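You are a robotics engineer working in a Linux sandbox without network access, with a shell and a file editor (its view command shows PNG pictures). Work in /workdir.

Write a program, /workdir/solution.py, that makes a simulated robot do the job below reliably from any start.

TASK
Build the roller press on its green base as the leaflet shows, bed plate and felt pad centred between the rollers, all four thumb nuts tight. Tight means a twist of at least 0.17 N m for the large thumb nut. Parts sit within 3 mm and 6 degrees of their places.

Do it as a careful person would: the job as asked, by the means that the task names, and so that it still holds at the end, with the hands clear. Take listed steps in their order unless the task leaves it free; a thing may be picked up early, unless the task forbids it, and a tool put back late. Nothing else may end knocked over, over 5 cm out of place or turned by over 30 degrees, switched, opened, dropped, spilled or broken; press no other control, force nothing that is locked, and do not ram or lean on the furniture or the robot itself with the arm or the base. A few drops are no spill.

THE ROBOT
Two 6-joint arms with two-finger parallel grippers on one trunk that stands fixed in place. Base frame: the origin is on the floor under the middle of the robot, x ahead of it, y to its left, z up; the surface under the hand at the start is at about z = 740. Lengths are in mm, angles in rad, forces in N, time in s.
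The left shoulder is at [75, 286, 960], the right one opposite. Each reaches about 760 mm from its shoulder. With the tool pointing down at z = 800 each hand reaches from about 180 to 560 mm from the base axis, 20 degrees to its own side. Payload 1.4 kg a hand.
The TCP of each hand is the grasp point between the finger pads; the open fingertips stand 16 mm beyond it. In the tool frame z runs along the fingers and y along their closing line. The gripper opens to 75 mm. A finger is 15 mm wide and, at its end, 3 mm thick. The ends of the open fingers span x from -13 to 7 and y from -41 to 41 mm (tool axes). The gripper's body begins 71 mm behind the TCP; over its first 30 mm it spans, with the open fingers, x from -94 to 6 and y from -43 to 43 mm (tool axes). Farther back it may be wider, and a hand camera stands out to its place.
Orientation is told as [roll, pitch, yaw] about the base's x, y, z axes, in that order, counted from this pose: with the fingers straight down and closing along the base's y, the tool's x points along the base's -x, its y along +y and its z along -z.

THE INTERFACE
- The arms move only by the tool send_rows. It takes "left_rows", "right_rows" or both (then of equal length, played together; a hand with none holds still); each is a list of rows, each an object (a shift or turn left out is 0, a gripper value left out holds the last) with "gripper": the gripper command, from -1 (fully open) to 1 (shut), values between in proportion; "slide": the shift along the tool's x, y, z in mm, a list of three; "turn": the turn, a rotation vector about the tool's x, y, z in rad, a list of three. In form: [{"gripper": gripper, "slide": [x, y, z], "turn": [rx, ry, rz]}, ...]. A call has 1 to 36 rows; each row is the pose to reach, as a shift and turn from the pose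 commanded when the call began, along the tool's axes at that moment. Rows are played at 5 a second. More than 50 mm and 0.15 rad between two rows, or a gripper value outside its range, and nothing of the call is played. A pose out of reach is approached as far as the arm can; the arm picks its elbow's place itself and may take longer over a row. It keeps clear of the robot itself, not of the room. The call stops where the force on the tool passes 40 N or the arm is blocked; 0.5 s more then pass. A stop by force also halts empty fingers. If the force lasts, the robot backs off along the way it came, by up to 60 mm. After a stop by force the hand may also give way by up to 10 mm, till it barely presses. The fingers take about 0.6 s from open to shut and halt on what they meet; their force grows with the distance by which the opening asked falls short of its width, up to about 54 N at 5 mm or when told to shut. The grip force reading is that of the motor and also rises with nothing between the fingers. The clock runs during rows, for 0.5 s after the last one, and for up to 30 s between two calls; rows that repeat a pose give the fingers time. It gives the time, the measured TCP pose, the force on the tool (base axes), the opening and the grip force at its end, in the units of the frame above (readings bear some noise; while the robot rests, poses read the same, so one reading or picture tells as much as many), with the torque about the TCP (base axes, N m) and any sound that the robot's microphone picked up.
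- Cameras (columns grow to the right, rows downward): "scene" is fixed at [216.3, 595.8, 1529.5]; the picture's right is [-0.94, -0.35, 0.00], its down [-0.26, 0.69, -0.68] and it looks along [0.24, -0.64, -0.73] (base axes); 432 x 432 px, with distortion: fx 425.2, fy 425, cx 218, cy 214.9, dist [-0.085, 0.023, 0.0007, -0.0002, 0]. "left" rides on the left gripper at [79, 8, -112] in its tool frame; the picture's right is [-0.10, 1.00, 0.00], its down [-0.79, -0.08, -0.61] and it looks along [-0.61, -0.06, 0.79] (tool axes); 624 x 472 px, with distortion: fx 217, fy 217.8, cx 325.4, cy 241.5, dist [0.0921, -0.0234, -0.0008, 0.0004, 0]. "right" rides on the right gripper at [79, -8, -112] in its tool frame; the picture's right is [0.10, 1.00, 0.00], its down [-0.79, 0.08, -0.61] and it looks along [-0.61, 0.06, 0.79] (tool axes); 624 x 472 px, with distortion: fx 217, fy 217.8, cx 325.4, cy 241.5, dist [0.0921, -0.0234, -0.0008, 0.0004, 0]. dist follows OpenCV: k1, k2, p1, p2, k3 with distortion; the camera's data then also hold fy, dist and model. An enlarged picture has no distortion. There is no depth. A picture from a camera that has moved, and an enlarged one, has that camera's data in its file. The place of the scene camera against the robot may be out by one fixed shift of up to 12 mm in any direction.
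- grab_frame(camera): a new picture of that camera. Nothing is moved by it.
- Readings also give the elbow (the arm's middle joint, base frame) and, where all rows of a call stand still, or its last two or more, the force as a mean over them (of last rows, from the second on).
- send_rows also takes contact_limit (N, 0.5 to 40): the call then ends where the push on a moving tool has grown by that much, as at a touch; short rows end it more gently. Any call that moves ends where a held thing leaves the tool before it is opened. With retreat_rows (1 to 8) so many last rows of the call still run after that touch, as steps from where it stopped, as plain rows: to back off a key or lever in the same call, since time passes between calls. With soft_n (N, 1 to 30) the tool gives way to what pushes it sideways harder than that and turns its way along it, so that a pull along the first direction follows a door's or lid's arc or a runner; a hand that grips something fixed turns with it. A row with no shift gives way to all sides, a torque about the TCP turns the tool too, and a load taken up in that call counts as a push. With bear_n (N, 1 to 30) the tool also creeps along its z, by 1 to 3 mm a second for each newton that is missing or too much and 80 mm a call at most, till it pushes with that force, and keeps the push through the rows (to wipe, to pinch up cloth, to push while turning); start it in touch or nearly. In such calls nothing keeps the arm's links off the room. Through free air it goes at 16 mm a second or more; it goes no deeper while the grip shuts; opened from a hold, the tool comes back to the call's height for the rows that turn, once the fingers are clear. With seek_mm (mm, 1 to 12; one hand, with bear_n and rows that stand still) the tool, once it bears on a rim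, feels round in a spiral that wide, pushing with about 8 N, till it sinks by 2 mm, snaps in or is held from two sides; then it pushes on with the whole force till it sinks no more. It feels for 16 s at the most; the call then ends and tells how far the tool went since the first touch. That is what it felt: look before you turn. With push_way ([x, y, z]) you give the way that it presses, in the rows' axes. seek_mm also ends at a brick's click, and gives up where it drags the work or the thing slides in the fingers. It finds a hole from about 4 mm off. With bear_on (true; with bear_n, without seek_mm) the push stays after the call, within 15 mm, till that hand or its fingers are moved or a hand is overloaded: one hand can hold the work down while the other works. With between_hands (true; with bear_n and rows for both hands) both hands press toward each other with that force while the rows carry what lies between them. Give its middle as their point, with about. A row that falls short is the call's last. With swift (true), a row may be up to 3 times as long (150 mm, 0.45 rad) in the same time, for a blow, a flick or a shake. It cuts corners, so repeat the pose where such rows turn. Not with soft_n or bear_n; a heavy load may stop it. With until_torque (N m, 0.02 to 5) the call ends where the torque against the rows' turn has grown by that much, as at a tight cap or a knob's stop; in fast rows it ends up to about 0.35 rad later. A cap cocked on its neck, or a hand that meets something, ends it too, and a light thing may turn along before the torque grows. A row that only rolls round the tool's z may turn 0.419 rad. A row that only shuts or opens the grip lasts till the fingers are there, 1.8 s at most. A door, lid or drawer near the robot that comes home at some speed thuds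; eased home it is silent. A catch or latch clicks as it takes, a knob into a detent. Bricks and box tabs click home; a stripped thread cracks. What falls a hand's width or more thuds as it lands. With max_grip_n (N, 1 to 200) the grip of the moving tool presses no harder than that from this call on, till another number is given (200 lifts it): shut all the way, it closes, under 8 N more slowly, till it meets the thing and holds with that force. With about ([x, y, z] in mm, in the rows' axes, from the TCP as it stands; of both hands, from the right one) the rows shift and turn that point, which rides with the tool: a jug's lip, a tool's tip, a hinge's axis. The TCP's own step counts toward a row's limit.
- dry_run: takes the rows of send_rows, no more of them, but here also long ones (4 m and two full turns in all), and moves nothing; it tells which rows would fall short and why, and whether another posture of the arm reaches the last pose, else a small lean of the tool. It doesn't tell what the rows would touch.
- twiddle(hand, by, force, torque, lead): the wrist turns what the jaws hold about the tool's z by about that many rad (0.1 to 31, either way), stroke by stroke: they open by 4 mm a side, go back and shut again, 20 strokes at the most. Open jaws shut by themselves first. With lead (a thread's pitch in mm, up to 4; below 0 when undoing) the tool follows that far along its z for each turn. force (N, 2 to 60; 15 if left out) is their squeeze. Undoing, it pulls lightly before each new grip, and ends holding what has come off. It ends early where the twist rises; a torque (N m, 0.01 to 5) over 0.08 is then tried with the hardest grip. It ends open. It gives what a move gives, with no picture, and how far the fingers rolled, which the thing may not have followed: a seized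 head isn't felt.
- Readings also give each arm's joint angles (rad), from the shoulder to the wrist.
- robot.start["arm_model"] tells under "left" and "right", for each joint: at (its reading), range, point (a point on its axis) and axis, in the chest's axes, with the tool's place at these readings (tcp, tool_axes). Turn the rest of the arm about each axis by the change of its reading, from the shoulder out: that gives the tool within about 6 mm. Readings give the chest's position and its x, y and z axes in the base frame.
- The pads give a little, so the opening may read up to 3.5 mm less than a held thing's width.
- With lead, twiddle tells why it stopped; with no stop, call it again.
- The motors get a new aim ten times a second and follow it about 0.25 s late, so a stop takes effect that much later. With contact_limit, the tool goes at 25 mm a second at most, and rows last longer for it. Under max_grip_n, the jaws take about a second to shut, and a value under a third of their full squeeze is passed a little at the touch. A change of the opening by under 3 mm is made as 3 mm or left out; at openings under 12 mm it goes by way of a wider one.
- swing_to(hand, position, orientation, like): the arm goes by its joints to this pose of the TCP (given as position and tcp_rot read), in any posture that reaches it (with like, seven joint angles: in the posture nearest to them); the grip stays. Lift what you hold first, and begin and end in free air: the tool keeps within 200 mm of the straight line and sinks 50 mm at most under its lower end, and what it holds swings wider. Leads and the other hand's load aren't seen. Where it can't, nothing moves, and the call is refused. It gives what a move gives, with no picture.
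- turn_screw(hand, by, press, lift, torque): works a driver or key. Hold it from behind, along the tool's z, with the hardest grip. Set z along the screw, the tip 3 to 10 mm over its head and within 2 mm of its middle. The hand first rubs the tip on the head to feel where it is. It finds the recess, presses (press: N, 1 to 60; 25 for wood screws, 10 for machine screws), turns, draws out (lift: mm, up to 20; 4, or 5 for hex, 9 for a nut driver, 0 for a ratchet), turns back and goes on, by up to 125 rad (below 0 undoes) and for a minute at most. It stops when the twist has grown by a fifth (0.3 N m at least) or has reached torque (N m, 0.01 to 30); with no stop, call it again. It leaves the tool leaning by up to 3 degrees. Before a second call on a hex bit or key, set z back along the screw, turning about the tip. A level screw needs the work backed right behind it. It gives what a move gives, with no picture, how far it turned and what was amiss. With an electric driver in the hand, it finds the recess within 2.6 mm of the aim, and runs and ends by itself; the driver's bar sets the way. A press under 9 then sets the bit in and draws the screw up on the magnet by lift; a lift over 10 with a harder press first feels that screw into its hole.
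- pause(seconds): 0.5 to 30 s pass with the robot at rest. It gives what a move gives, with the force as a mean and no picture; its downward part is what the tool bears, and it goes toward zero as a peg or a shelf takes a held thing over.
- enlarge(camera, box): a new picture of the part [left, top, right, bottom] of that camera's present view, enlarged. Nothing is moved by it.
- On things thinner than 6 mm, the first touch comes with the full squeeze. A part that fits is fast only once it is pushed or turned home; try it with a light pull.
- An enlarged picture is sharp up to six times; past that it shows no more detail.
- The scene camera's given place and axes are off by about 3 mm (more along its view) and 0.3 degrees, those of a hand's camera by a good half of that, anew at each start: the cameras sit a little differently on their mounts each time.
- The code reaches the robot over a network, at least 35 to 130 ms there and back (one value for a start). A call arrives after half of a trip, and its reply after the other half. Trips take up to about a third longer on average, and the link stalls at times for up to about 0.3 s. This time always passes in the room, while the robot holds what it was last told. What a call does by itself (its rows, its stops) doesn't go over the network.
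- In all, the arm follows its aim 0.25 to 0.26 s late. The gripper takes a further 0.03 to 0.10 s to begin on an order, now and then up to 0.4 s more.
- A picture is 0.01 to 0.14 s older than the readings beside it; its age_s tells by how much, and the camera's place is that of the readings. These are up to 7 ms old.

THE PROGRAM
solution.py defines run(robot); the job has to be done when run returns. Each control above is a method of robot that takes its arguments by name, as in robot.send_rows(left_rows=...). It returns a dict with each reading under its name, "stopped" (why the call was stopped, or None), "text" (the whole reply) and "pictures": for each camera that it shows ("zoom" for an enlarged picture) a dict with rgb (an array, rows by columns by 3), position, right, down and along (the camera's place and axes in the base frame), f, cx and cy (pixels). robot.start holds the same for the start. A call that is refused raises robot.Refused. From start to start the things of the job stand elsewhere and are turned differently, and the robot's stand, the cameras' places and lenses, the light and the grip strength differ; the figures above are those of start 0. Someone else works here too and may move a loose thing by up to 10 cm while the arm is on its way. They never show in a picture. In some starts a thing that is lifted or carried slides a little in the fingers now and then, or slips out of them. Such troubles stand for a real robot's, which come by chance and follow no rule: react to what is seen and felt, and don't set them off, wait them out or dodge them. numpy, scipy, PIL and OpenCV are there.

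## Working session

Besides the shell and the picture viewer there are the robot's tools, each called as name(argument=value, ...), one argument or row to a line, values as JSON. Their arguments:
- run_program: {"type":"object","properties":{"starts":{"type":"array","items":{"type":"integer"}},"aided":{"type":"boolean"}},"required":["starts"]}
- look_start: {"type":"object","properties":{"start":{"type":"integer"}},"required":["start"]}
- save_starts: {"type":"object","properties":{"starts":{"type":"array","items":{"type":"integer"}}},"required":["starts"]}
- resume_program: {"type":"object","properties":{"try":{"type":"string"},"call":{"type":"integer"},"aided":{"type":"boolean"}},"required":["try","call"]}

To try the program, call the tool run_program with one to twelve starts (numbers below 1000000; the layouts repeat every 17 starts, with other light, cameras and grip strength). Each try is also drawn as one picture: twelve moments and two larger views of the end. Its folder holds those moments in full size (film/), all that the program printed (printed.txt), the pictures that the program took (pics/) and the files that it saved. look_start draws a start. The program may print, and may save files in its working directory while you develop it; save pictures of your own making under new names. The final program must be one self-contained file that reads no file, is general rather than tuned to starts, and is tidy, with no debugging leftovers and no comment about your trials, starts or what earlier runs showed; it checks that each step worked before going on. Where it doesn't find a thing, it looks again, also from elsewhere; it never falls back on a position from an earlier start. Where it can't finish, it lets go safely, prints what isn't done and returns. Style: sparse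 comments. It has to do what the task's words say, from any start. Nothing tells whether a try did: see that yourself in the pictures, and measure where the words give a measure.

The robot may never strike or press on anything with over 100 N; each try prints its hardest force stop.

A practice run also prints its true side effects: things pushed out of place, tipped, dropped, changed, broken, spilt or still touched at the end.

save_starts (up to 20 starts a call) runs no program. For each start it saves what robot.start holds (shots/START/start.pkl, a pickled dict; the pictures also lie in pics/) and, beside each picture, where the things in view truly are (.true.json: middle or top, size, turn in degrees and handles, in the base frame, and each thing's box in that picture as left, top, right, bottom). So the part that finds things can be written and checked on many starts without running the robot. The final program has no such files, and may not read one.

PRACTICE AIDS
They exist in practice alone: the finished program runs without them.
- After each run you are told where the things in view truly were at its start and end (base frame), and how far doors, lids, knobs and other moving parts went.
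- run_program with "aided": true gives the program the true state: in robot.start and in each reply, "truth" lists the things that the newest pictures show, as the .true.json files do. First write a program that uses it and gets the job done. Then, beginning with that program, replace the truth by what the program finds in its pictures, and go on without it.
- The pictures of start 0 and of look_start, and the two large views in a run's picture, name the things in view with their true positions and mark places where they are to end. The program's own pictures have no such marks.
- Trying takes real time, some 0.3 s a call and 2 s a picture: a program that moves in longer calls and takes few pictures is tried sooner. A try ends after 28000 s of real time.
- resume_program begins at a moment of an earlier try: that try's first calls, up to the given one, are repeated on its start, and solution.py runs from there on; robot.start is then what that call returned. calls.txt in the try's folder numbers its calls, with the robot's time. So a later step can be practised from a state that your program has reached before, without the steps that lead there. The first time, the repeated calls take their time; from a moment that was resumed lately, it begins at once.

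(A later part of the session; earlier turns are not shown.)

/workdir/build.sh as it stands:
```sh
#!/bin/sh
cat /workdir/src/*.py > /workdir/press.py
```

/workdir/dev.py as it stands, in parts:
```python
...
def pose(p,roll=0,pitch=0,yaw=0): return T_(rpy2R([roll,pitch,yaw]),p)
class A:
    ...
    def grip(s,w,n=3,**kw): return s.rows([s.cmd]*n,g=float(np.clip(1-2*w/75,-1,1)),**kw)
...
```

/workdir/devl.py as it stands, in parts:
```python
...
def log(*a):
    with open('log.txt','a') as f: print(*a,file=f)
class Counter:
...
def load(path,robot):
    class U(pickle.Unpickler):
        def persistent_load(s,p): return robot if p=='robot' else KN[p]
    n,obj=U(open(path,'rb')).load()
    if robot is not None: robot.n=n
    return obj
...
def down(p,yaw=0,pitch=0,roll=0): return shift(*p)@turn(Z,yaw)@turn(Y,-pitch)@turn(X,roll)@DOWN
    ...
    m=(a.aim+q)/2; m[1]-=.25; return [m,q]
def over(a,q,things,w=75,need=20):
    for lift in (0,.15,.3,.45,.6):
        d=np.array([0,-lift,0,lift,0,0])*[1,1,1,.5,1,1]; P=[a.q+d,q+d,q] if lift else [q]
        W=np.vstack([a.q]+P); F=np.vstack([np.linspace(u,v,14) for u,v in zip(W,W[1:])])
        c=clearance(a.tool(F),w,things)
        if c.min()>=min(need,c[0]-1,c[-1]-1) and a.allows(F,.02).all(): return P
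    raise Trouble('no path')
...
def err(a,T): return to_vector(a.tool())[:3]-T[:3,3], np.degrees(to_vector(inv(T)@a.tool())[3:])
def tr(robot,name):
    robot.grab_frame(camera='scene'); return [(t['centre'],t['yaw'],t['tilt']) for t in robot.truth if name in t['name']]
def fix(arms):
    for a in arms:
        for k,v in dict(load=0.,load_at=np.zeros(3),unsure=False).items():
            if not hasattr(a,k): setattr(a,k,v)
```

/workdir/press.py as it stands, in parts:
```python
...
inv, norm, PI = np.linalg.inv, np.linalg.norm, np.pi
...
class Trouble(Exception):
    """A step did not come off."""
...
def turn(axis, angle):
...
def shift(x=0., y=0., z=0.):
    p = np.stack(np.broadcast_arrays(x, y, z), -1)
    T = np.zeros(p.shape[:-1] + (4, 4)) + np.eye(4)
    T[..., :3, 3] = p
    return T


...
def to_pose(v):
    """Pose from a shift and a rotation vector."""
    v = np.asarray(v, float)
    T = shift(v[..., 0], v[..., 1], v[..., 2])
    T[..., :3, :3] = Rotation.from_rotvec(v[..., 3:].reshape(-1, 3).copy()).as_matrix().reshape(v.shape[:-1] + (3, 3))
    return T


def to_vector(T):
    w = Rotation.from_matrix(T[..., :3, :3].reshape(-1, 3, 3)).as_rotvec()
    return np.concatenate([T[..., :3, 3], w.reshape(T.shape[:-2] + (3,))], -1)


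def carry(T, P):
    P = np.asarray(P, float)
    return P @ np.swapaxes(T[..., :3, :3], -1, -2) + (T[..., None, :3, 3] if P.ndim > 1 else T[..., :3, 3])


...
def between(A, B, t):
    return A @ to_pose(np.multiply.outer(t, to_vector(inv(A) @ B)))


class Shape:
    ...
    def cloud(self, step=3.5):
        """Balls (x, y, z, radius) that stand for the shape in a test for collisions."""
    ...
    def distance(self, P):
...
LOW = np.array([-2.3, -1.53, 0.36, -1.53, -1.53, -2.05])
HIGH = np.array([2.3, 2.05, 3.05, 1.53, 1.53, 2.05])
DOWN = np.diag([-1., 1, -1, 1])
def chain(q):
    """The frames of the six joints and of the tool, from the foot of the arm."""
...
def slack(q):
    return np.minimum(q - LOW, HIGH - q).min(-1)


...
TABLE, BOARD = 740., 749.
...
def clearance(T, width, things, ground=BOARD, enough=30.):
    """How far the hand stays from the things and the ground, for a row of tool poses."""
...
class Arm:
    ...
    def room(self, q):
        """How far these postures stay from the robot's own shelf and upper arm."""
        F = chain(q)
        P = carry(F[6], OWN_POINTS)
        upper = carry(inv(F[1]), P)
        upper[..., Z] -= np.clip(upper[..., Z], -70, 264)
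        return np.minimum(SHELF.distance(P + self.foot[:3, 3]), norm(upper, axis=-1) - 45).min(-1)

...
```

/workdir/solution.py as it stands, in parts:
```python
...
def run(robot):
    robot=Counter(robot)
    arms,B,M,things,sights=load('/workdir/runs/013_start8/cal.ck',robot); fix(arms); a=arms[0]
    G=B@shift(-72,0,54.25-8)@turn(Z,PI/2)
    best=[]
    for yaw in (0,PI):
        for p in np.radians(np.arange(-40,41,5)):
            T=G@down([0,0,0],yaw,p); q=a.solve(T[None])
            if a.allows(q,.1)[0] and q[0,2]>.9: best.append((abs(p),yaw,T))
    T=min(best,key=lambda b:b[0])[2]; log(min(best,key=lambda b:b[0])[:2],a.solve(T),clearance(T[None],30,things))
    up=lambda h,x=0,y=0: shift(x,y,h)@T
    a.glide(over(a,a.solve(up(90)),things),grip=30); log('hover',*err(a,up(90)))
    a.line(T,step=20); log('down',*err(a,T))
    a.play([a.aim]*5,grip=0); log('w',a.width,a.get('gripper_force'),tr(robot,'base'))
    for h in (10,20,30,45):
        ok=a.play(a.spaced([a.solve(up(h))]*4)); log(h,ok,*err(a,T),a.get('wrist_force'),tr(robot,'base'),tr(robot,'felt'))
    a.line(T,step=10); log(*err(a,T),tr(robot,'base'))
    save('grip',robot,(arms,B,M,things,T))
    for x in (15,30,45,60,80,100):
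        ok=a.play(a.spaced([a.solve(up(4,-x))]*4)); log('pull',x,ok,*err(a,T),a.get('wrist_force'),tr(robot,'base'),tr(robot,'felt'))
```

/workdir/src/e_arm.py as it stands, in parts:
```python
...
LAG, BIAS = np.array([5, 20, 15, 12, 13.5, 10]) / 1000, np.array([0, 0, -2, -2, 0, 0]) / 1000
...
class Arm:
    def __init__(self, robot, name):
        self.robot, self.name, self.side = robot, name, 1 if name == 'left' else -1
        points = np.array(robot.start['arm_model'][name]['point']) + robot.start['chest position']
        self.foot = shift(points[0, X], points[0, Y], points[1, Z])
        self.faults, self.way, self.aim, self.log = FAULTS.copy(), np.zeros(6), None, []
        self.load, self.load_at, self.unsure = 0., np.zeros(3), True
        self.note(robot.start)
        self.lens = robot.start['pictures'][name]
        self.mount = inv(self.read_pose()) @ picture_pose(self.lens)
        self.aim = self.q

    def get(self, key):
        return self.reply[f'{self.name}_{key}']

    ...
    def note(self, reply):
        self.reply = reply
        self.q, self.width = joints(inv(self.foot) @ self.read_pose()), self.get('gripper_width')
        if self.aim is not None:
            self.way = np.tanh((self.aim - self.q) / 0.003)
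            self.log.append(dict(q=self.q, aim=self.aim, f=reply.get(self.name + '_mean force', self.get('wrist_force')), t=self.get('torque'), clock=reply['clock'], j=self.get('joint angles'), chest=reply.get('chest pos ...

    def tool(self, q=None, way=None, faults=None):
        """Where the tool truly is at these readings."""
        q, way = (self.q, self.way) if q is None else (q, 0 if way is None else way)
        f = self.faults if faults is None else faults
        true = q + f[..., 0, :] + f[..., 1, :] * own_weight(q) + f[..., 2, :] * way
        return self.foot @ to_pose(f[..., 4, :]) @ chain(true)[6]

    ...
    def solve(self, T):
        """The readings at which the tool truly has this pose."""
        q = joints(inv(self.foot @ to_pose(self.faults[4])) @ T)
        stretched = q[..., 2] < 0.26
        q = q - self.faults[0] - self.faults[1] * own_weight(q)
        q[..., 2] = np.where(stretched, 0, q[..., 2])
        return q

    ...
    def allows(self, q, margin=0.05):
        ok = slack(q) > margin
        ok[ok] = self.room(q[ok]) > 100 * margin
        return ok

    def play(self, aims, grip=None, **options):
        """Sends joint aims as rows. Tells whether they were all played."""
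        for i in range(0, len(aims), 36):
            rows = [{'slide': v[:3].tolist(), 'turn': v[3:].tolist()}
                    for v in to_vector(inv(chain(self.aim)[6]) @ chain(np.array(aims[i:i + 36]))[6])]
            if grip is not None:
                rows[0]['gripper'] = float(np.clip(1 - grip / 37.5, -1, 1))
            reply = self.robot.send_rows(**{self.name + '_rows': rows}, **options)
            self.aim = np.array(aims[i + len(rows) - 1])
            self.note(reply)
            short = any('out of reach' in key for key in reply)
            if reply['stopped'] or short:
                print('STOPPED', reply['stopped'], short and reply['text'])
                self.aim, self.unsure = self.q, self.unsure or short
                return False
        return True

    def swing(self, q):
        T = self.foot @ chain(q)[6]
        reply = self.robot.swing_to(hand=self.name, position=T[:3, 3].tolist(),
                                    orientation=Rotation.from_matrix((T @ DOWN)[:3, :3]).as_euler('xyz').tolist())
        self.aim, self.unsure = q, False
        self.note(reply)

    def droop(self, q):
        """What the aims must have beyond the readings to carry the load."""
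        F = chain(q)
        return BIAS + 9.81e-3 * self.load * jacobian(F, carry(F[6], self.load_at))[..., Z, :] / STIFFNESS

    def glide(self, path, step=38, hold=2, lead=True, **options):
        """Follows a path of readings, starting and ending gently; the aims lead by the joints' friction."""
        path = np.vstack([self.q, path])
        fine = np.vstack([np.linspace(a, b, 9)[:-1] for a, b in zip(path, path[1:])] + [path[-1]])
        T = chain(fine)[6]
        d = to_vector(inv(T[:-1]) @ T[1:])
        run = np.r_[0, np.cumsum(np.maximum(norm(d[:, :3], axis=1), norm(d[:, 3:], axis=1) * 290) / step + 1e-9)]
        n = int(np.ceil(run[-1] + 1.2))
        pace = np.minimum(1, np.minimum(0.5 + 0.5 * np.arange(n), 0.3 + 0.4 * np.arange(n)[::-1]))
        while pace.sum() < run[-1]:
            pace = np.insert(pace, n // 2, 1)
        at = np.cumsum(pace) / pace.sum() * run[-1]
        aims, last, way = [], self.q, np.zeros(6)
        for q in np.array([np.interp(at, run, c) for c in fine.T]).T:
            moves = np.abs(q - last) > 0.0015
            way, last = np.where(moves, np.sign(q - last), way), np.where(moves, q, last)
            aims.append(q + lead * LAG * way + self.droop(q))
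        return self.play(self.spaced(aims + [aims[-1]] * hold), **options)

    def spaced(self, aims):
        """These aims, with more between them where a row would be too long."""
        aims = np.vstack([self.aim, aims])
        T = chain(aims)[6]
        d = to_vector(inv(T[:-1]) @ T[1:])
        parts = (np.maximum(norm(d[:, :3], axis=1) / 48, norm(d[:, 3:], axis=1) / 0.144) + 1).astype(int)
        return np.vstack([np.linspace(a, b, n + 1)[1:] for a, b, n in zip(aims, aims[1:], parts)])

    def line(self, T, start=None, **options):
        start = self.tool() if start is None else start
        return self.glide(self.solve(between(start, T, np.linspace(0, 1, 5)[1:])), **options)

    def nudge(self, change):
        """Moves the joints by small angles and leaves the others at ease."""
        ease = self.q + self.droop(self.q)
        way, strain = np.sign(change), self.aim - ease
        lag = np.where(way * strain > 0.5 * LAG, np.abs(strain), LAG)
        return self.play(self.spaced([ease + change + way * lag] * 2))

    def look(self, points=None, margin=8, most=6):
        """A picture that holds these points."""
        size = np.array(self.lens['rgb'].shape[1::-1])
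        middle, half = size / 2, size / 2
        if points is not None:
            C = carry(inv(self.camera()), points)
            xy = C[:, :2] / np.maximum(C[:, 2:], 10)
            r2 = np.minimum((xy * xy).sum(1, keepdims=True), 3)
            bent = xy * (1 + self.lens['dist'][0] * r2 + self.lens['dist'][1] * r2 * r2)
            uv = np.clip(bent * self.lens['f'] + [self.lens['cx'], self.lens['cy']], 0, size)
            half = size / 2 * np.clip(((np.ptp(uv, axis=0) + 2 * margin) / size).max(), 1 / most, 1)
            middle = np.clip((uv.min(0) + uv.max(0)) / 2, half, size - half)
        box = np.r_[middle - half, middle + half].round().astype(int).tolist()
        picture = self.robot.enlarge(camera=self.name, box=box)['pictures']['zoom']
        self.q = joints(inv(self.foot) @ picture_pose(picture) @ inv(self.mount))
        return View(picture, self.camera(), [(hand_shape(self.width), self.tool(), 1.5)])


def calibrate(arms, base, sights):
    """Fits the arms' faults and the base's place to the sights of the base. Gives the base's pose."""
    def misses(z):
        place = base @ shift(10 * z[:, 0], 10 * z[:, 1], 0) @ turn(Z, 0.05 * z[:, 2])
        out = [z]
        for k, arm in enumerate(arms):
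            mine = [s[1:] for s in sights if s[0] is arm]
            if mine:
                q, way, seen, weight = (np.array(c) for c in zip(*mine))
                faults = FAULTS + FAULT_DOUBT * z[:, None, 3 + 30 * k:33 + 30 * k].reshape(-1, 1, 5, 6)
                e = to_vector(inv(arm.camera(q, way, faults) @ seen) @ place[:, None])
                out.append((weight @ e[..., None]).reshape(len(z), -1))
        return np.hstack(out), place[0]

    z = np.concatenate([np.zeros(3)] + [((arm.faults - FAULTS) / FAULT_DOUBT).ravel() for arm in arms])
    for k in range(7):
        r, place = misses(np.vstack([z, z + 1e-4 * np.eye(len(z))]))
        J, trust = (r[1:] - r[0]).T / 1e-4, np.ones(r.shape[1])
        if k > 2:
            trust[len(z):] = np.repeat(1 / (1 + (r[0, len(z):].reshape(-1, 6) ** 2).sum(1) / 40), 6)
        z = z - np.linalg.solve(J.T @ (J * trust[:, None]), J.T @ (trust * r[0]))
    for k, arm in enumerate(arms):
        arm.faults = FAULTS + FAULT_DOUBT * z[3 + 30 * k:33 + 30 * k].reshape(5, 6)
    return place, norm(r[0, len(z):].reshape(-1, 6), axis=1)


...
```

resume_program(
  try="013_start8",
  call=41,
  aided=true,
)

```text
start 8: the program crashed; ended at 95 s after 0 calls; force stops 0; side effects: none; picture: runs/016_start8/film.png
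truly, at the start (base frame, mm): green press base middle [455.0, 40.0, 808.0], turned -90.0 degrees; black saddle middle [230.0, 185.0, 761.0], turned 47.0 degrees; brass saddle middle [269.0, 322.0, 759.0], turned 58.0 degrees; red bar middle [295.0, -140.0, 754.0], turned -90.0 degrees; black saddle middle [434.0, 428.0, 765.0], turned 69.0 degrees; brass saddle middle [347.0, 330.0, 759.0], turned -90.0 degrees; red bar middle [585.0, -124.0, 745.0], turned 90.0 degrees; drive roller middle [470.0, 226.0, 773.0], turned -90.0 degrees; press bed plate middle [520.0, -225.0, 761.0], turned -90.0 degrees; hard felt pad middle [428.0, -200.0, 759.0], turned -90.0 degrees; plain steel roller middle [470.0, 319.0, 773.0], turned -90.0 degrees; white spacer middle [431.0, -328.0, 761.0], turned -172.0 degrees; white spacer middle [397.0, -341.0, 761.0], turned -10.0 degrees; white spacer middle [376.0, -258.0, 761.0], turned -87.0 degrees; white spacer middle [345.0, -239.0, 761.0], turned -45.0 degrees; large thumb nut middle [305.0, 127.0, 756.0], turned -90.0 degrees
truly, at the end (base frame, mm): green press base middle [455.0, 40.0, 808.0], turned -90.0 degrees; brass saddle middle [269.0, 322.0, 759.0], turned 58.0 degrees; red bar middle [295.0, -140.0, 754.0], turned -90.0 degrees; black saddle middle [434.0, 428.0, 765.0], turned 69.0 degrees; brass saddle middle [347.0, 330.0, 759.0], turned -90.0 degrees; red bar middle [585.0, -124.0, 745.0], turned 90.0 degrees; drive roller middle [470.0, 226.0, 773.0], turned -90.0 degrees; press bed plate middle [520.0, -225.0, 761.0], turned -90.0 degrees; hard felt pad middle [428.0, -200.0, 759.0], turned -90.0 degrees; plain steel roller middle [470.0, 319.0, 773.0], turned -90.0 degrees; white spacer middle [431.0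, -328.0, 761.0], turned -172.0 degrees; white spacer middle [397.0, -341.0, 761.0], turned -10.0 degrees; white spacer middle [376.0, -258.0, 761.0], turned -87.0 degrees; white spacer middle [345.0, -239.0, 761.0], turned -45.0 degrees; large thumb nut middle [305.0, -47.0, 756.0], turned -90.0 degrees
Traceback (most recent call last):
  File "solution.py", line 14, in run
    a.glide(over(a,a.solve(up(90)),things),grip=30); log('hover',*err(a,up(90)))
            ~~~~^^^^^^^^^^^^^^^^^^^^^^^^^^
  File "/workdir/devl.py", line 54, in over
    raise Trouble('no path')
press.Trouble: no path
```

```bash
cd /workdir; cat $(ls -d runs/* | tail -1)/log.txt
```

```text
(np.float64(0.0), 0) [-0.41   1.062  0.967  1.189 -0.044 -0.379] [-0.85]
```

```bash
cd /workdir; python - <<'E'
s=open('src/e_arm.py').read()
b=s.index('    def look(')
s=s[:b]+'''    def route(self, goal, things, width=None):
        """A path of readings to the goal that keeps the hand and what it holds well clear."""
        rng = np.random.default_rng(0)
        ends, width = np.array([self.q, goal]), max(self.width, width or 0)

        def gaps(T):
            gap = clearance(T, width, things)
            if self.held:
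                P = carry(T @ self.held.pose, self.held.kind.cloud[::4, :3])
                gap = np.min([gap, P[..., Z].min(1) - BOARD]
                             + [t.kind.shape.distance(carry(inv(t.pose), P)).min(1) for t in things
                                if norm(P[:, 0] - t.pose[:3, 3], axis=1).min() < t.kind.radius + 2 * self.held.kind.radius + 30], 0)
            return gap

        least = gaps(self.tool(ends)) - 2
        for k in range(120):
            lift = rng.uniform(0, min(0.7, 0.06 * k), (2, 1))
            vias = ends + lift * ([0, -0.8, -0.2, 0.5, 0, 0] + rng.normal(0, 0.35, (2, 6)))
            vias = np.clip(vias + rng.uniform(0, 0.4, (2, 1)) * (ends[::-1] - ends), LOW + 0.06, HIGH - 0.06)
            path = np.vstack([ends[0], vias, ends[1]])
            q = np.vstack([np.linspace(a, b, int(np.abs(b - a).max() / 0.05) + 2) for a, b in zip(path, path[1:])])
            T = self.tool(q)
            away = norm(T[:, None, :3, 3] - T[[0, -1], :3, 3], axis=2)
            if self.allows(q[1:], 0.01).all() and (gaps(T) >= np.minimum(26, (least + 0.25 * away).min(1))).all():
                return path[1:]
        raise Trouble(f'no free way for the {self.name} arm')

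'''+s[b:]
s=s.replace("self.load, self.load_at, self.unsure = 0., np.zeros(3), True","self.load, self.load_at, self.unsure, self.held = 0., np.zeros(3), True, None")
open('src/e_arm.py','w').write(s)
s=open('devl.py').read()
a=s.index('def over'); b=s.index('def calib')
s=s[:a]+'def over(a,q,things): return a.route(q,things)\n'+s[b:]
s=s.replace("unsure=False)","unsure=False,held=None)")
open('devl.py','w').write(s)
E
./build.sh; sed -i 's/54.25-8/54.25+3/' solution.py; cat > s3.py <<'E'
from devl import *
arms,B,M,things,sights=load('/workdir/runs/013_start8/cal.ck',None); fix(arms); a=arms[0]
T=B@shift(-72,0,57)@turn(Z,PI/2)@DOWN; print(clearance(T[None],30,things)); q=a.solve(shift(0,0,90)@T); t=time.time(); print(q,a.route(q,things),time.time()-t)
E
python s3.py
```

```text
[2.325]Traceback (most recent call last):
  File "/workdir/s3.py", line 3, in <module>
    T=B@shift(-72,0,57)@turn(Z,PI/2)@DOWN; print(clearance(T[None],30,things)); q=a.solve(shift(0,0,90)@T); t=time.time(); print(q,a.route(q,things),time.time()-t)
                                                                                                                                   ~~~~~~~^^^^^^^^^^
  File "/workdir/press.py", line 674, in route
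    raise Trouble(f'no free way for the {self.name} arm')
press.Trouble: no free way for the left arm
```

resume_program(
  try="013_start8",
  call=41,
  aided=true,
)

```text
start 8: the program crashed; ended at 95 s after 0 calls; force stops 0; side effects: none; picture: runs/017_start8/film.png
truly, at the start (base frame, mm): green press base middle [455.0, 40.0, 808.0], turned -90.0 degrees; black saddle middle [230.0, 185.0, 761.0], turned 47.0 degrees; brass saddle middle [269.0, 322.0, 759.0], turned 58.0 degrees; red bar middle [295.0, -140.0, 754.0], turned -90.0 degrees; black saddle middle [434.0, 428.0, 765.0], turned 69.0 degrees; brass saddle middle [347.0, 330.0, 759.0], turned -90.0 degrees; red bar middle [585.0, -124.0, 745.0], turned 90.0 degrees; drive roller middle [470.0, 226.0, 773.0], turned -90.0 degrees; press bed plate middle [520.0, -225.0, 761.0], turned -90.0 degrees; hard felt pad middle [428.0, -200.0, 759.0], turned -90.0 degrees; plain steel roller middle [470.0, 319.0, 773.0], turned -90.0 degrees; white spacer middle [431.0, -328.0, 761.0], turned -172.0 degrees; white spacer middle [397.0, -341.0, 761.0], turned -10.0 degrees; white spacer middle [376.0, -258.0, 761.0], turned -87.0 degrees; white spacer middle [345.0, -239.0, 761.0], turned -45.0 degrees; large thumb nut middle [305.0, 127.0, 756.0], turned -90.0 degrees
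truly, at the end (base frame, mm): green press base middle [455.0, 40.0, 808.0], turned -90.0 degrees; brass saddle middle [269.0, 322.0, 759.0], turned 58.0 degrees; red bar middle [295.0, -140.0, 754.0], turned -90.0 degrees; black saddle middle [434.0, 428.0, 765.0], turned 69.0 degrees; brass saddle middle [347.0, 330.0, 759.0], turned -90.0 degrees; red bar middle [585.0, -124.0, 745.0], turned 90.0 degrees; drive roller middle [470.0, 226.0, 773.0], turned -90.0 degrees; press bed plate middle [520.0, -225.0, 761.0], turned -90.0 degrees; hard felt pad middle [428.0, -200.0, 759.0], turned -90.0 degrees; plain steel roller middle [470.0, 319.0, 773.0], turned -90.0 degrees; white spacer middle [431.0, -328.0, 761.0], turned -172.0 degrees; white spacer middle [397.0, -341.0, 761.0], turned -10.0 degrees; white spacer middle [376.0, -258.0, 761.0], turned -87.0 degrees; white spacer middle [345.0, -239.0, 761.0], turned -45.0 degrees; large thumb nut middle [305.0, -47.0, 756.0], turned -90.0 degrees
Traceback (most recent call last):
  File "solution.py", line 14, in run
    a.glide(over(a,a.solve(up(90)),things),grip=30); log('hover',*err(a,up(90)))
            ~~~~^^^^^^^^^^^^^^^^^^^^^^^^^^
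  File "/workdir/devl.py", line 48, in over
    def over(a,q,things): return a.route(q,things)
                                 ~~~~~~~^^^^^^^^^^
  File "/workdir/press.py", line 674, in route
    raise Trouble(f'no free way for the {self.name} arm')
press.Trouble: no free way for the left arm
```

```bash
cd /workdir; cat $(ls -d runs/* | tail -1)/log.txt
```

```text
(np.float64(0.0), 0) [-0.41   1.049  0.947  1.222 -0.044 -0.379] [2.325]
```

```bash
cd /workdir; cat > s3.py <<'E'
from devl import *
arms,B,M,things,sights=load('/workdir/runs/013_start8/cal.ck',None); fix(arms); a=arms[0]
T=B@shift(-72,0,57)@turn(Z,PI/2)@DOWN; q=a.solve(shift(0,0,90)@T); print(q,a.q,a.room(np.array([q,a.q])),slack(np.array([q,a.q])),a.faults[0])
for p in (0,.1,.2,.3):
  for h in (0,30,60,90): print(p,h,a.solve(shift(0,0,h)@T@turn(Y,-p)))
E
python s3.py
```

```text
[-0.409  1.045  0.598  1.575 -0.044 -0.378] [ 0.588 -0.156  1.845  1.252 -0.036  0.089] [79.311 69.488] [-0.045  0.278] [-0.023 -0.003 -0.005 -0.074  0.051 -0.016]
0 0 [-0.41   1.05   0.948  1.221 -0.044 -0.379]
0 30 [-0.409  1.025  0.875  1.319 -0.044 -0.378]
0 60 [-0.409  1.019  0.768  1.432 -0.044 -0.378]
0 90 [-0.409  1.045  0.598  1.575 -0.044 -0.378]
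0.1 0 [-0.423  0.932  1.158  1.036 -0.084 -0.391]
0.1 30 [-0.423  0.899  1.097  1.13  -0.084 -0.391]
0.1 60 [-0.422  0.878  1.014  1.233 -0.084 -0.39 ]
0.1 90 [-0.422  0.875  0.902  1.349 -0.084 -0.39 ]
0.2 0 [-0.438  0.836  1.333  0.866 -0.126 -0.4  ]
0.2 30 [-0.437  0.796  1.279  0.959 -0.126 -0.4  ]
0.2 60 [-0.437  0.768  1.207  1.059 -0.126 -0.4  ]
0.2 90 [-0.436  0.753  1.113  1.168 -0.126 -0.399]
0.3 0 [-0.453  0.754  1.487  0.703 -0.17  -0.407]
0.3 30 [-0.453  0.709  1.437  0.797 -0.17  -0.406]
0.3 60 [-0.452  0.674  1.372  0.897 -0.17  -0.406]
0.3 90 [-0.452  0.651  1.289  1.003 -0.17  -0.406]
```

```bash
cd /workdir; sed -i 's/a.allows(q,.1)\[0\] and q\[0,2\]>.9/a.allows(q,.1)[0] and q[0,2]>1.25/' solution.py; cat > s3.py <<'E'
from devl import *
arms,B,M,things,sights=load('/workdir/runs/013_start8/cal.ck',None); fix(arms); a=arms[0]
T=B@shift(-72,0,57)@turn(Z,PI/2)@down([0,0,0],0,.17); print(clearance(T[None],30,things)); q=a.solve(shift(0,0,90)@T); t=time.time(); print(q,a.route(q,things),time.time()-t)
E
python s3.py
```

```text
[3.998]
[-0.432  0.787  1.055  1.22  -0.113 -0.397] [[ 0.291  0.119  1.614  1.243 -0.058 -0.053]
 [-0.36   0.72   1.11   1.222 -0.107 -0.363]
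 [-0.432  0.787  1.055  1.22  -0.113 -0.397]] 0.007937908172607422
```

resume_program(
  try="013_start8",
  call=41,
  aided=true,
)

```text
start 8: the program ran to its end; ended at 121 s after 36 calls; force stops 0; side effects: rp base is still touched; picture: runs/018_start8/film.png
truly, at the start (base frame, mm): green press base middle [455.0, 40.0, 808.0], turned -90.0 degrees; black saddle middle [230.0, 185.0, 761.0], turned 47.0 degrees; brass saddle middle [269.0, 322.0, 759.0], turned 58.0 degrees; red bar middle [295.0, -140.0, 754.0], turned -90.0 degrees; black saddle middle [434.0, 428.0, 765.0], turned 69.0 degrees; brass saddle middle [347.0, 330.0, 759.0], turned -90.0 degrees; red bar middle [585.0, -124.0, 745.0], turned 90.0 degrees; drive roller middle [470.0, 226.0, 773.0], turned -90.0 degrees; press bed plate middle [520.0, -225.0, 761.0], turned -90.0 degrees; hard felt pad middle [428.0, -200.0, 759.0], turned -90.0 degrees; plain steel roller middle [470.0, 319.0, 773.0], turned -90.0 degrees; white spacer middle [431.0, -328.0, 761.0], turned -172.0 degrees; white spacer middle [397.0, -341.0, 761.0], turned -10.0 degrees; white spacer middle [376.0, -258.0, 761.0], turned -87.0 degrees; white spacer middle [345.0, -239.0, 761.0], turned -45.0 degrees; large thumb nut middle [305.0, 127.0, 756.0], turned -90.0 degrees
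truly, at the end (base frame, mm): green press base middle [432.0, 46.0, 808.0], turned -82.0 degrees; black saddle middle [228.0, 185.0, 761.0], turned 48.0 degrees; brass saddle middle [267.0, 322.0, 759.0], turned 58.0 degrees; red bar middle [293.0, -140.0, 754.0], turned -90.0 degrees; black saddle middle [432.0, 428.0, 765.0], turned 69.0 degrees; brass saddle middle [345.0, 330.0, 759.0], turned -90.0 degrees; red bar middle [585.0, -124.0, 745.0], turned 90.0 degrees; drive roller middle [468.0, 226.0, 773.0], turned -90.0 degrees; press bed plate middle [518.0, -224.0, 761.0], turned -90.0 degrees; hard felt pad middle [426.0, -199.0, 759.0], turned -90.0 degrees; plain steel roller middle [467.0, 320.0, 773.0], turned -90.0 degrees; white spacer middle [429.0, -328.0, 761.0], turned -172.0 degrees; white spacer middle [395.0, -341.0, 761.0], turned -10.0 degrees; white spacer middle [374.0, -258.0, 761.0], turned -87.0 degrees; white spacer middle [343.0, -239.0, 761.0], turned -45.0 degrees; large thumb nut middle [303.0, 127.0, 756.0], turned -90.0 degrees
```

```bash
cd /workdir; cat $(ls -d runs/* | tail -1)/log.txt
```

```text
(np.float64(0.17453292519943295), 0) [-0.434  0.858  1.29   0.909 -0.115 -0.398] [4.173]
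hover [ 0.702 -1.132 -1.059] [ 0.273 -0.439 -0.01 ]
down [ 0.196 -1.319  0.176] [ 0.134 -0.221  0.04 ]
w 9.9 50.2 [([455.0, 40.0, 808.0], -90.0, 0)]
10 True [ 0.059 -0.74  -0.353] [-0.108 -0.15   0.278] [-2.7, 1.1, -2.7] [([455.0, 40.0, 808.0], -90.0, 0)] [([428.0, -200.0, 759.0], -90.0, 0)]
20 True [-0.66  -0.107 -0.018] [-0.155  0.082  0.265] [-4.3, 2.5, -7.0] [([455.0, 40.0, 808.0], -90.0, 0)] [([428.0, -200.0, 759.0], -90.0, 0)]
30 True [-0.308  0.744  0.175] [-0.165  0.144  0.142] [-3.5, 2.0, -11.8] [([455.0, 40.0, 808.0], -90.0, 0)] [([428.0, -200.0, 759.0], -90.0, 0)]
45 True [-1.922 -0.589  3.505] [-0.883  0.485 -0.185] [-5.7, 1.1, -17.7] [([454.0, 39.0, 810.0], -89.0, 1)] [([428.0, -200.0, 759.0], -90.0, 0)]
[-0.871 -0.091  0.145] [-0.033  0.299 -0.331] [([454.0, 40.0, 808.0], -89.0, 0)]
CHECKPOINT grip call 59
pull 15 True [-1.777  1.186  0.161] [ 0.111 -1.912 -0.383] [10.1, -3.3, -0.1] [([454.0, 40.0, 808.0], -89.0, 0)] [([428.0, -200.0, 759.0], -90.0, 0)]
pull 30 True [-3.923  1.425  0.038] [ 0.005 -4.332 -0.405] [10.0, -2.6, -1.0] [([454.0, 40.0, 808.0], -89.0, 0)] [([428.0, -200.0, 759.0], -90.0, 0)]
pull 45 True [-5.199  1.954 -0.528] [ 0.068 -7.263 -0.492] [11.6, -1.6, -5.0] [([454.0, 40.0, 808.0], -89.0, 0)] [([428.0, -200.0, 759.0], -90.0, 0)]
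pull 60 True [-11.725   3.421  -1.009] [-0.435 -8.953 -1.938] [13.2, -2.8, -6.3] [([450.0, 42.0, 808.0], -88.0, 0)] [([428.0, -200.0, 759.0], -90.0, 0)]
pull 80 True [-22.982   5.778  -0.853] [ -1.211 -10.717  -4.456] [14.6, -1.9, -7.3] [([443.0, 44.0, 808.0], -85.0, 0)] [([427.0, -200.0, 759.0], -90.0, 0)]
pull 100 True [-38.475   7.474  -0.943] [ -1.797 -11.394  -6.499] [14.6, -1.5, -7.3] [([432.0, 46.0, 808.0], -82.0, 0)] [([426.0, -199.0, 759.0], -90.0, 0)]
```

```bash
cd /workdir; python - <<'E'
s=open('src/e_arm.py').read()
a=s.index('    def play('); b=s.index('    def swing(')
s=s[:a]+'''    def play(self, aims, grip=None, **options):
        return perform({self: aims}, grip, **options)

'''+s[b:]
s=s.replace('''def calibrate(arms''','''def perform(aims, grip=None, **options):
    """Sends the arms' joint aims as rows. Tells whether they were all played."""
    for i in range(0, max(map(len, aims.values())), 36):
        for arm, q in aims.items():
            rows = [{'slide': v[:3].tolist(), 'turn': v[3:].tolist()}
                    for v in to_vector(inv(chain(arm.aim)[6]) @ chain(np.array(q[i:i + 36]))[6])]
            if grip is not None:
                rows[0]['gripper'] = float(np.clip(1 - grip / 37.5, -1, 1))
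            options[arm.name + '_rows'] = rows
        reply = arm.robot.send_rows(**options)
        short = any('out of reach' in key for key in reply)
        for arm, q in aims.items():
            arm.aim = np.array(q[i + len(rows) - 1])
            arm.note(reply)
            if reply['stopped'] or short:
                arm.aim, arm.unsure = arm.q, arm.unsure or short
        if reply['stopped'] or short:
            print('STOPPED', reply['stopped'], short and reply['text'])
            return False
    return True


def calibrate(arms''')
open('src/e_arm.py','w').write(s)
E
./build.sh; cat > solution.py <<'E'
import sys; sys.path.insert(0,'/workdir')
from devl import *
def run(robot):
    robot=Counter(robot)
    arms,B,M,things,T=load('/workdir/runs/018_start8/grip.ck',robot); L,R=arms
    U=B@shift(72,0,57)@turn(Z,PI/2)@down([0,0,0],0,.35); log(R.solve(U),clearance(U[None],30,things))
    R.glide(R.route(R.solve(shift(0,0,80)@U),things),grip=30); R.line(U,step=20); R.play([R.aim]*5,grip=0); log(R.width,*err(R,U))
    G={L:inv(B)@L.tool(),R:inv(B)@R.tool()}
    for a in arms: a.load=.9
    def go(P,n):
        now=np.mean([to_vector(inv(B)@a.tool()@inv(G[a])) for a in arms],0)
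        path=between(B@to_pose(now),P,np.linspace(0,1,n+1)[1:]); aims={}
        for a in arms:
            q=a.solve(path@G[a]); aims[a]=list(q+a.droop(q)+LAG*np.sign(q[-1]-a.q)); aims[a]+=[aims[a][-1]]*2
        ok=perform(aims); log(ok,[to_vector(inv(P)@a.tool()@inv(G[a])) for a in arms],[a.get('wrist_force') for a in arms],tr(robot,'base'),tr(robot,'felt'))
    go(B,3); go(shift(0,0,5)@B,3); go(shift(-35,0,5)@B,10); go(shift(-70,0,5)@B,10); go(shift(-70,20,5)@B@turn(Z,.15),10)
    for a in arms: a.load=0
    go(shift(-70,20,0)@B@turn(Z,.15),5)
    perform({a:[a.q+a.droop(a.q)]*5 for a in arms},30)
    for a in arms: a.line(shift(0,0,70)@a.tool())
    log(tr(robot,'base'))
E
```

```text
(no output)
```

resume_program(
  try="018_start8",
  call=59,
  aided=true,
)

```text
start 8: the program crashed; ended at 119 s after 4 calls; force stops 0; side effects: rp base is still touched; picture: runs/019_start8/film.png
truly, at the start (base frame, mm): green press base middle [455.0, 40.0, 808.0], turned -90.0 degrees; black saddle middle [230.0, 185.0, 761.0], turned 47.0 degrees; brass saddle middle [269.0, 322.0, 759.0], turned 58.0 degrees; red bar middle [295.0, -140.0, 754.0], turned -90.0 degrees; black saddle middle [434.0, 428.0, 765.0], turned 69.0 degrees; brass saddle middle [347.0, 330.0, 759.0], turned -90.0 degrees; red bar middle [585.0, -124.0, 745.0], turned 90.0 degrees; drive roller middle [470.0, 226.0, 773.0], turned -90.0 degrees; press bed plate middle [520.0, -225.0, 761.0], turned -90.0 degrees; hard felt pad middle [428.0, -200.0, 759.0], turned -90.0 degrees; plain steel roller middle [470.0, 319.0, 773.0], turned -90.0 degrees; white spacer middle [431.0, -328.0, 761.0], turned -172.0 degrees; white spacer middle [397.0, -341.0, 761.0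], turned -10.0 degrees; white spacer middle [376.0, -258.0, 761.0], turned -87.0 degrees; white spacer middle [345.0, -239.0, 761.0], turned -45.0 degrees; large thumb nut middle [305.0, 127.0, 756.0], turned -90.0 degrees
truly, at the end (base frame, mm): green press base middle [454.0, 40.0, 808.0], turned -89.0 degrees; black saddle middle [230.0, 185.0, 761.0], turned 47.0 degrees; brass saddle middle [269.0, 322.0, 759.0], turned 58.0 degrees; red bar middle [295.0, -140.0, 754.0], turned -90.0 degrees; black saddle middle [434.0, 428.0, 765.0], turned 69.0 degrees; brass saddle middle [347.0, 330.0, 759.0], turned -90.0 degrees; red bar middle [585.0, -124.0, 745.0], turned 90.0 degrees; drive roller middle [470.0, 226.0, 773.0], turned -90.0 degrees; press bed plate middle [520.0, -225.0, 761.0], turned -90.0 degrees; hard felt pad middle [428.0, -200.0, 759.0], turned -90.0 degrees; plain steel roller middle [470.0, 319.0, 773.0], turned -90.0 degrees; white spacer middle [376.0, -258.0, 761.0], turned -87.0 degrees; large thumb nut middle [305.0, 127.0, 756.0], turned -90.0 degrees; large thumb nut middle [292.0, 76.0, 756.0], turned -117.0 degrees; large thumb nut middle [305.0, 11.0, 756.0], turned -90.0 degrees; large thumb nut middle [305.0, -47.0, 756.0], turned -90.0 degrees
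Traceback (most recent call last):
  File "solution.py", line 16, in run
    go(B,3); go(shift(0,0,5)@B,3); go(shift(-35,0,5)@B,10); go(shift(-70,0,5)@B,10); go(shift(-70,20,5)@B@turn(Z,.15),10)
    ~~^^^^^
  File "solution.py", line 15, in go
    ok=perform(aims); log(ok,[to_vector(inv(P)@a.tool()@inv(G[a])) for a in arms],[a.get('wrist_force') for a in arms],tr(robot,'base'),tr(robot,'felt'))
  File "/workdir/press.py", line 689, in perform
    reply = arm.robot.send_rows(**options)
  File "/workdir/devl.py", line 13, in g
    s.n+=1; o=f(**kw); s.last=o
              ~^^^^^^
Refused: row 1 steps farther than a row can; nothing moved
```

```bash
cd /workdir; cat $(ls -d runs/* | tail -1)/log.txt
```

```text
[0.597 0.787 1.416 0.638 0.147 0.624] [7.679]
9.9 [1.261 0.364 1.92 ] [-0.84  -0.104  0.016]
```

```bash
cd /workdir; python - <<'E'
s=open('src/e_arm.py').read()
a=s.index('    def spaced('); b=s.index('    def line(')
s=s[:a]+s[b:]
s=s.replace("self.spaced(aims + [aims[-1]] * hold)","aims + [aims[-1]] * hold").replace("self.spaced([ease + change + way * lag] * 2)","[ease + change + way * lag] * 2")
s=s.replace('''    for i in range(0, max(map(len, aims.values())), 36):
''','''    path = np.array([np.vstack([arm.aim, q]) for arm, q in aims.items()])
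    T = chain(path)[6]
    d = to_vector(inv(T[:, :-1]) @ T[:, 1:])
    parts = (np.maximum(norm(d[..., :3], axis=2) / 47, norm(d[..., 3:], axis=2) / 0.142).max(0) + 1).astype(int)
    aims = {arm: np.vstack([np.linspace(a, b, n + 1)[1:] for a, b, n in zip(q, q[1:], parts)])
            for arm, q in zip(aims, path)}
    for i in range(0, parts.sum(), 36):
''').replace("chain(np.array(q[i:i + 36]))","chain(q[i:i + 36])").replace("np.array(q[i + len(rows) - 1])","q[i + len(rows) - 1]")
open('src/e_arm.py','w').write(s)
E
./build.sh
```

```text
(no output)
```

resume_program(
  try="018_start8",
  call=59,
  aided=true,
)

```text
start 8: the program ran to its end; ended at 140 s after 25 calls; force stops 0; side effects: none; picture: runs/020_start8/film.png
truly, at the start (base frame, mm): green press base middle [455.0, 40.0, 808.0], turned -90.0 degrees; black saddle middle [230.0, 185.0, 761.0], turned 47.0 degrees; brass saddle middle [269.0, 322.0, 759.0], turned 58.0 degrees; red bar middle [295.0, -140.0, 754.0], turned -90.0 degrees; black saddle middle [434.0, 428.0, 765.0], turned 69.0 degrees; brass saddle middle [347.0, 330.0, 759.0], turned -90.0 degrees; red bar middle [585.0, -124.0, 745.0], turned 90.0 degrees; drive roller middle [470.0, 226.0, 773.0], turned -90.0 degrees; press bed plate middle [520.0, -225.0, 761.0], turned -90.0 degrees; hard felt pad middle [428.0, -200.0, 759.0], turned -90.0 degrees; plain steel roller middle [470.0, 319.0, 773.0], turned -90.0 degrees; white spacer middle [431.0, -328.0, 761.0], turned -172.0 degrees; white spacer middle [397.0, -341.0, 761.0], turned -10.0 degrees; white spacer middle [376.0, -258.0, 761.0], turned -87.0 degrees; white spacer middle [345.0, -239.0, 761.0], turned -45.0 degrees; large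 thumb nut middle [305.0, 127.0, 756.0], turned -90.0 degrees
truly, at the end (base frame, mm): green press base middle [385.0, 51.0, 808.0], turned -82.0 degrees; black saddle middle [229.0, 185.0, 761.0], turned 47.0 degrees; brass saddle middle [269.0, 322.0, 759.0], turned 58.0 degrees; red bar middle [294.0, -140.0, 754.0], turned -90.0 degrees; black saddle middle [434.0, 428.0, 765.0], turned 68.0 degrees; brass saddle middle [347.0, 330.0, 759.0], turned -90.0 degrees; red bar middle [585.0, -124.0, 745.0], turned 90.0 degrees; drive roller middle [470.0, 226.0, 773.0], turned -90.0 degrees; press bed plate middle [519.0, -225.0, 761.0], turned -90.0 degrees; hard felt pad middle [427.0, -200.0, 759.0], turned -90.0 degrees; plain steel roller middle [470.0, 319.0, 773.0], turned -90.0 degrees; white spacer middle [375.0, -258.0, 761.0], turned -87.0 degrees; white spacer middle [344.0, -239.0, 761.0], turned -45.0 degrees; large thumb nut middle [304.0, 127.0, 756.0], turned -90.0 degrees; large thumb nut middle [292.0, 76.0, 756.0], turned -117.0 degrees; large thumb nut middle [304.0, 11.0, 756.0], turned -90.0 degrees
```

```bash
cd /workdir; cat $(ls -d runs/* | tail -1)/log.txt | sed 's/array//g; s/  */ /g'
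```

```text
[0.597 0.787 1.416 0.638 0.147 0.624] [7.679]
9.9 [2.209 0.354 2.372] [-0.582 -0.294 -0.055]
True [([ 0.262, 0.861, 0.212, 0.003, -0.003, 0.001]), ([-0.122, 0.348, 1.195, 0.003, 0. , 0.003])] [[-1.7, 1.3, -9.7], [-1.3, 0.2, -8.9]] [([454.0, 40.0, 808.0], -89.0, 0)] [([428.0, -200.0, 759.0], -90.0, 0)]
True [([-0.318, 0.189, -4.602, 0.001, -0.002, 0.002]), ([ 0.082, 0.377, -3.275, 0. , 0.001, 0.002])] [[-0.3, -0.6, -11.1], [-1.6, -2.8, -12.8]] [([454.0, 40.0, 808.0], -89.0, 0)] [([428.0, -200.0, 759.0], -90.0, 0)]
True [([-1.943, 13.99 , -3.61 , 0.036, 0.003, 0.008]), ([-0.111, 14.846, -2.475, 0.04 , 0. , 0.006])] [[8.1, -2.6, -10.1], [7.6, 4.4, -9.9]] [([432.0, 39.0, 809.0], -89.0, 2)] [([428.0, -200.0, 759.0], -90.0, 0)]
True [([-0.823, 8.478, -4.375, 0.015, -0.003, 0.007]), ([-0.88 , 8.942, -3.778, 0.021, 0.003, 0.007])] [[7.1, -2.6, -9.7], [6.5, 4.0, -10.9]] [([392.0, 38.0, 808.0], -89.0, 0)] [([427.0, -200.0, 759.0], -90.0, 0)]
True [([ 7.195, 0.32 , -4.634, 0.011, -0.006, -0.024]), ([ 7.378, -0.344, -5.022, -0.008, -0.007, -0.021])] [[4.6, -5.2, -10.3], [-5.7, -5.5, -9.6]] [([385.0, 51.0, 808.0], -82.0, 0)] [([427.0, -200.0, 759.0], -90.0, 0)]
True [([ 7.299, 0.792, 0.458, 0.012, -0.006, -0.023]), ([ 7.169, -0.999, -1.176, -0.01 , -0.01 , -0.019])] [[6.0, -5.3, -1.1], [-5.9, -6.3, 1.0]] [([385.0, 51.0, 808.0], -82.0, 0)] [([427.0, -200.0, 759.0], -90.0, 0)]
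[([385.0, 51.0, 808.0], -82.0, 0)]
```

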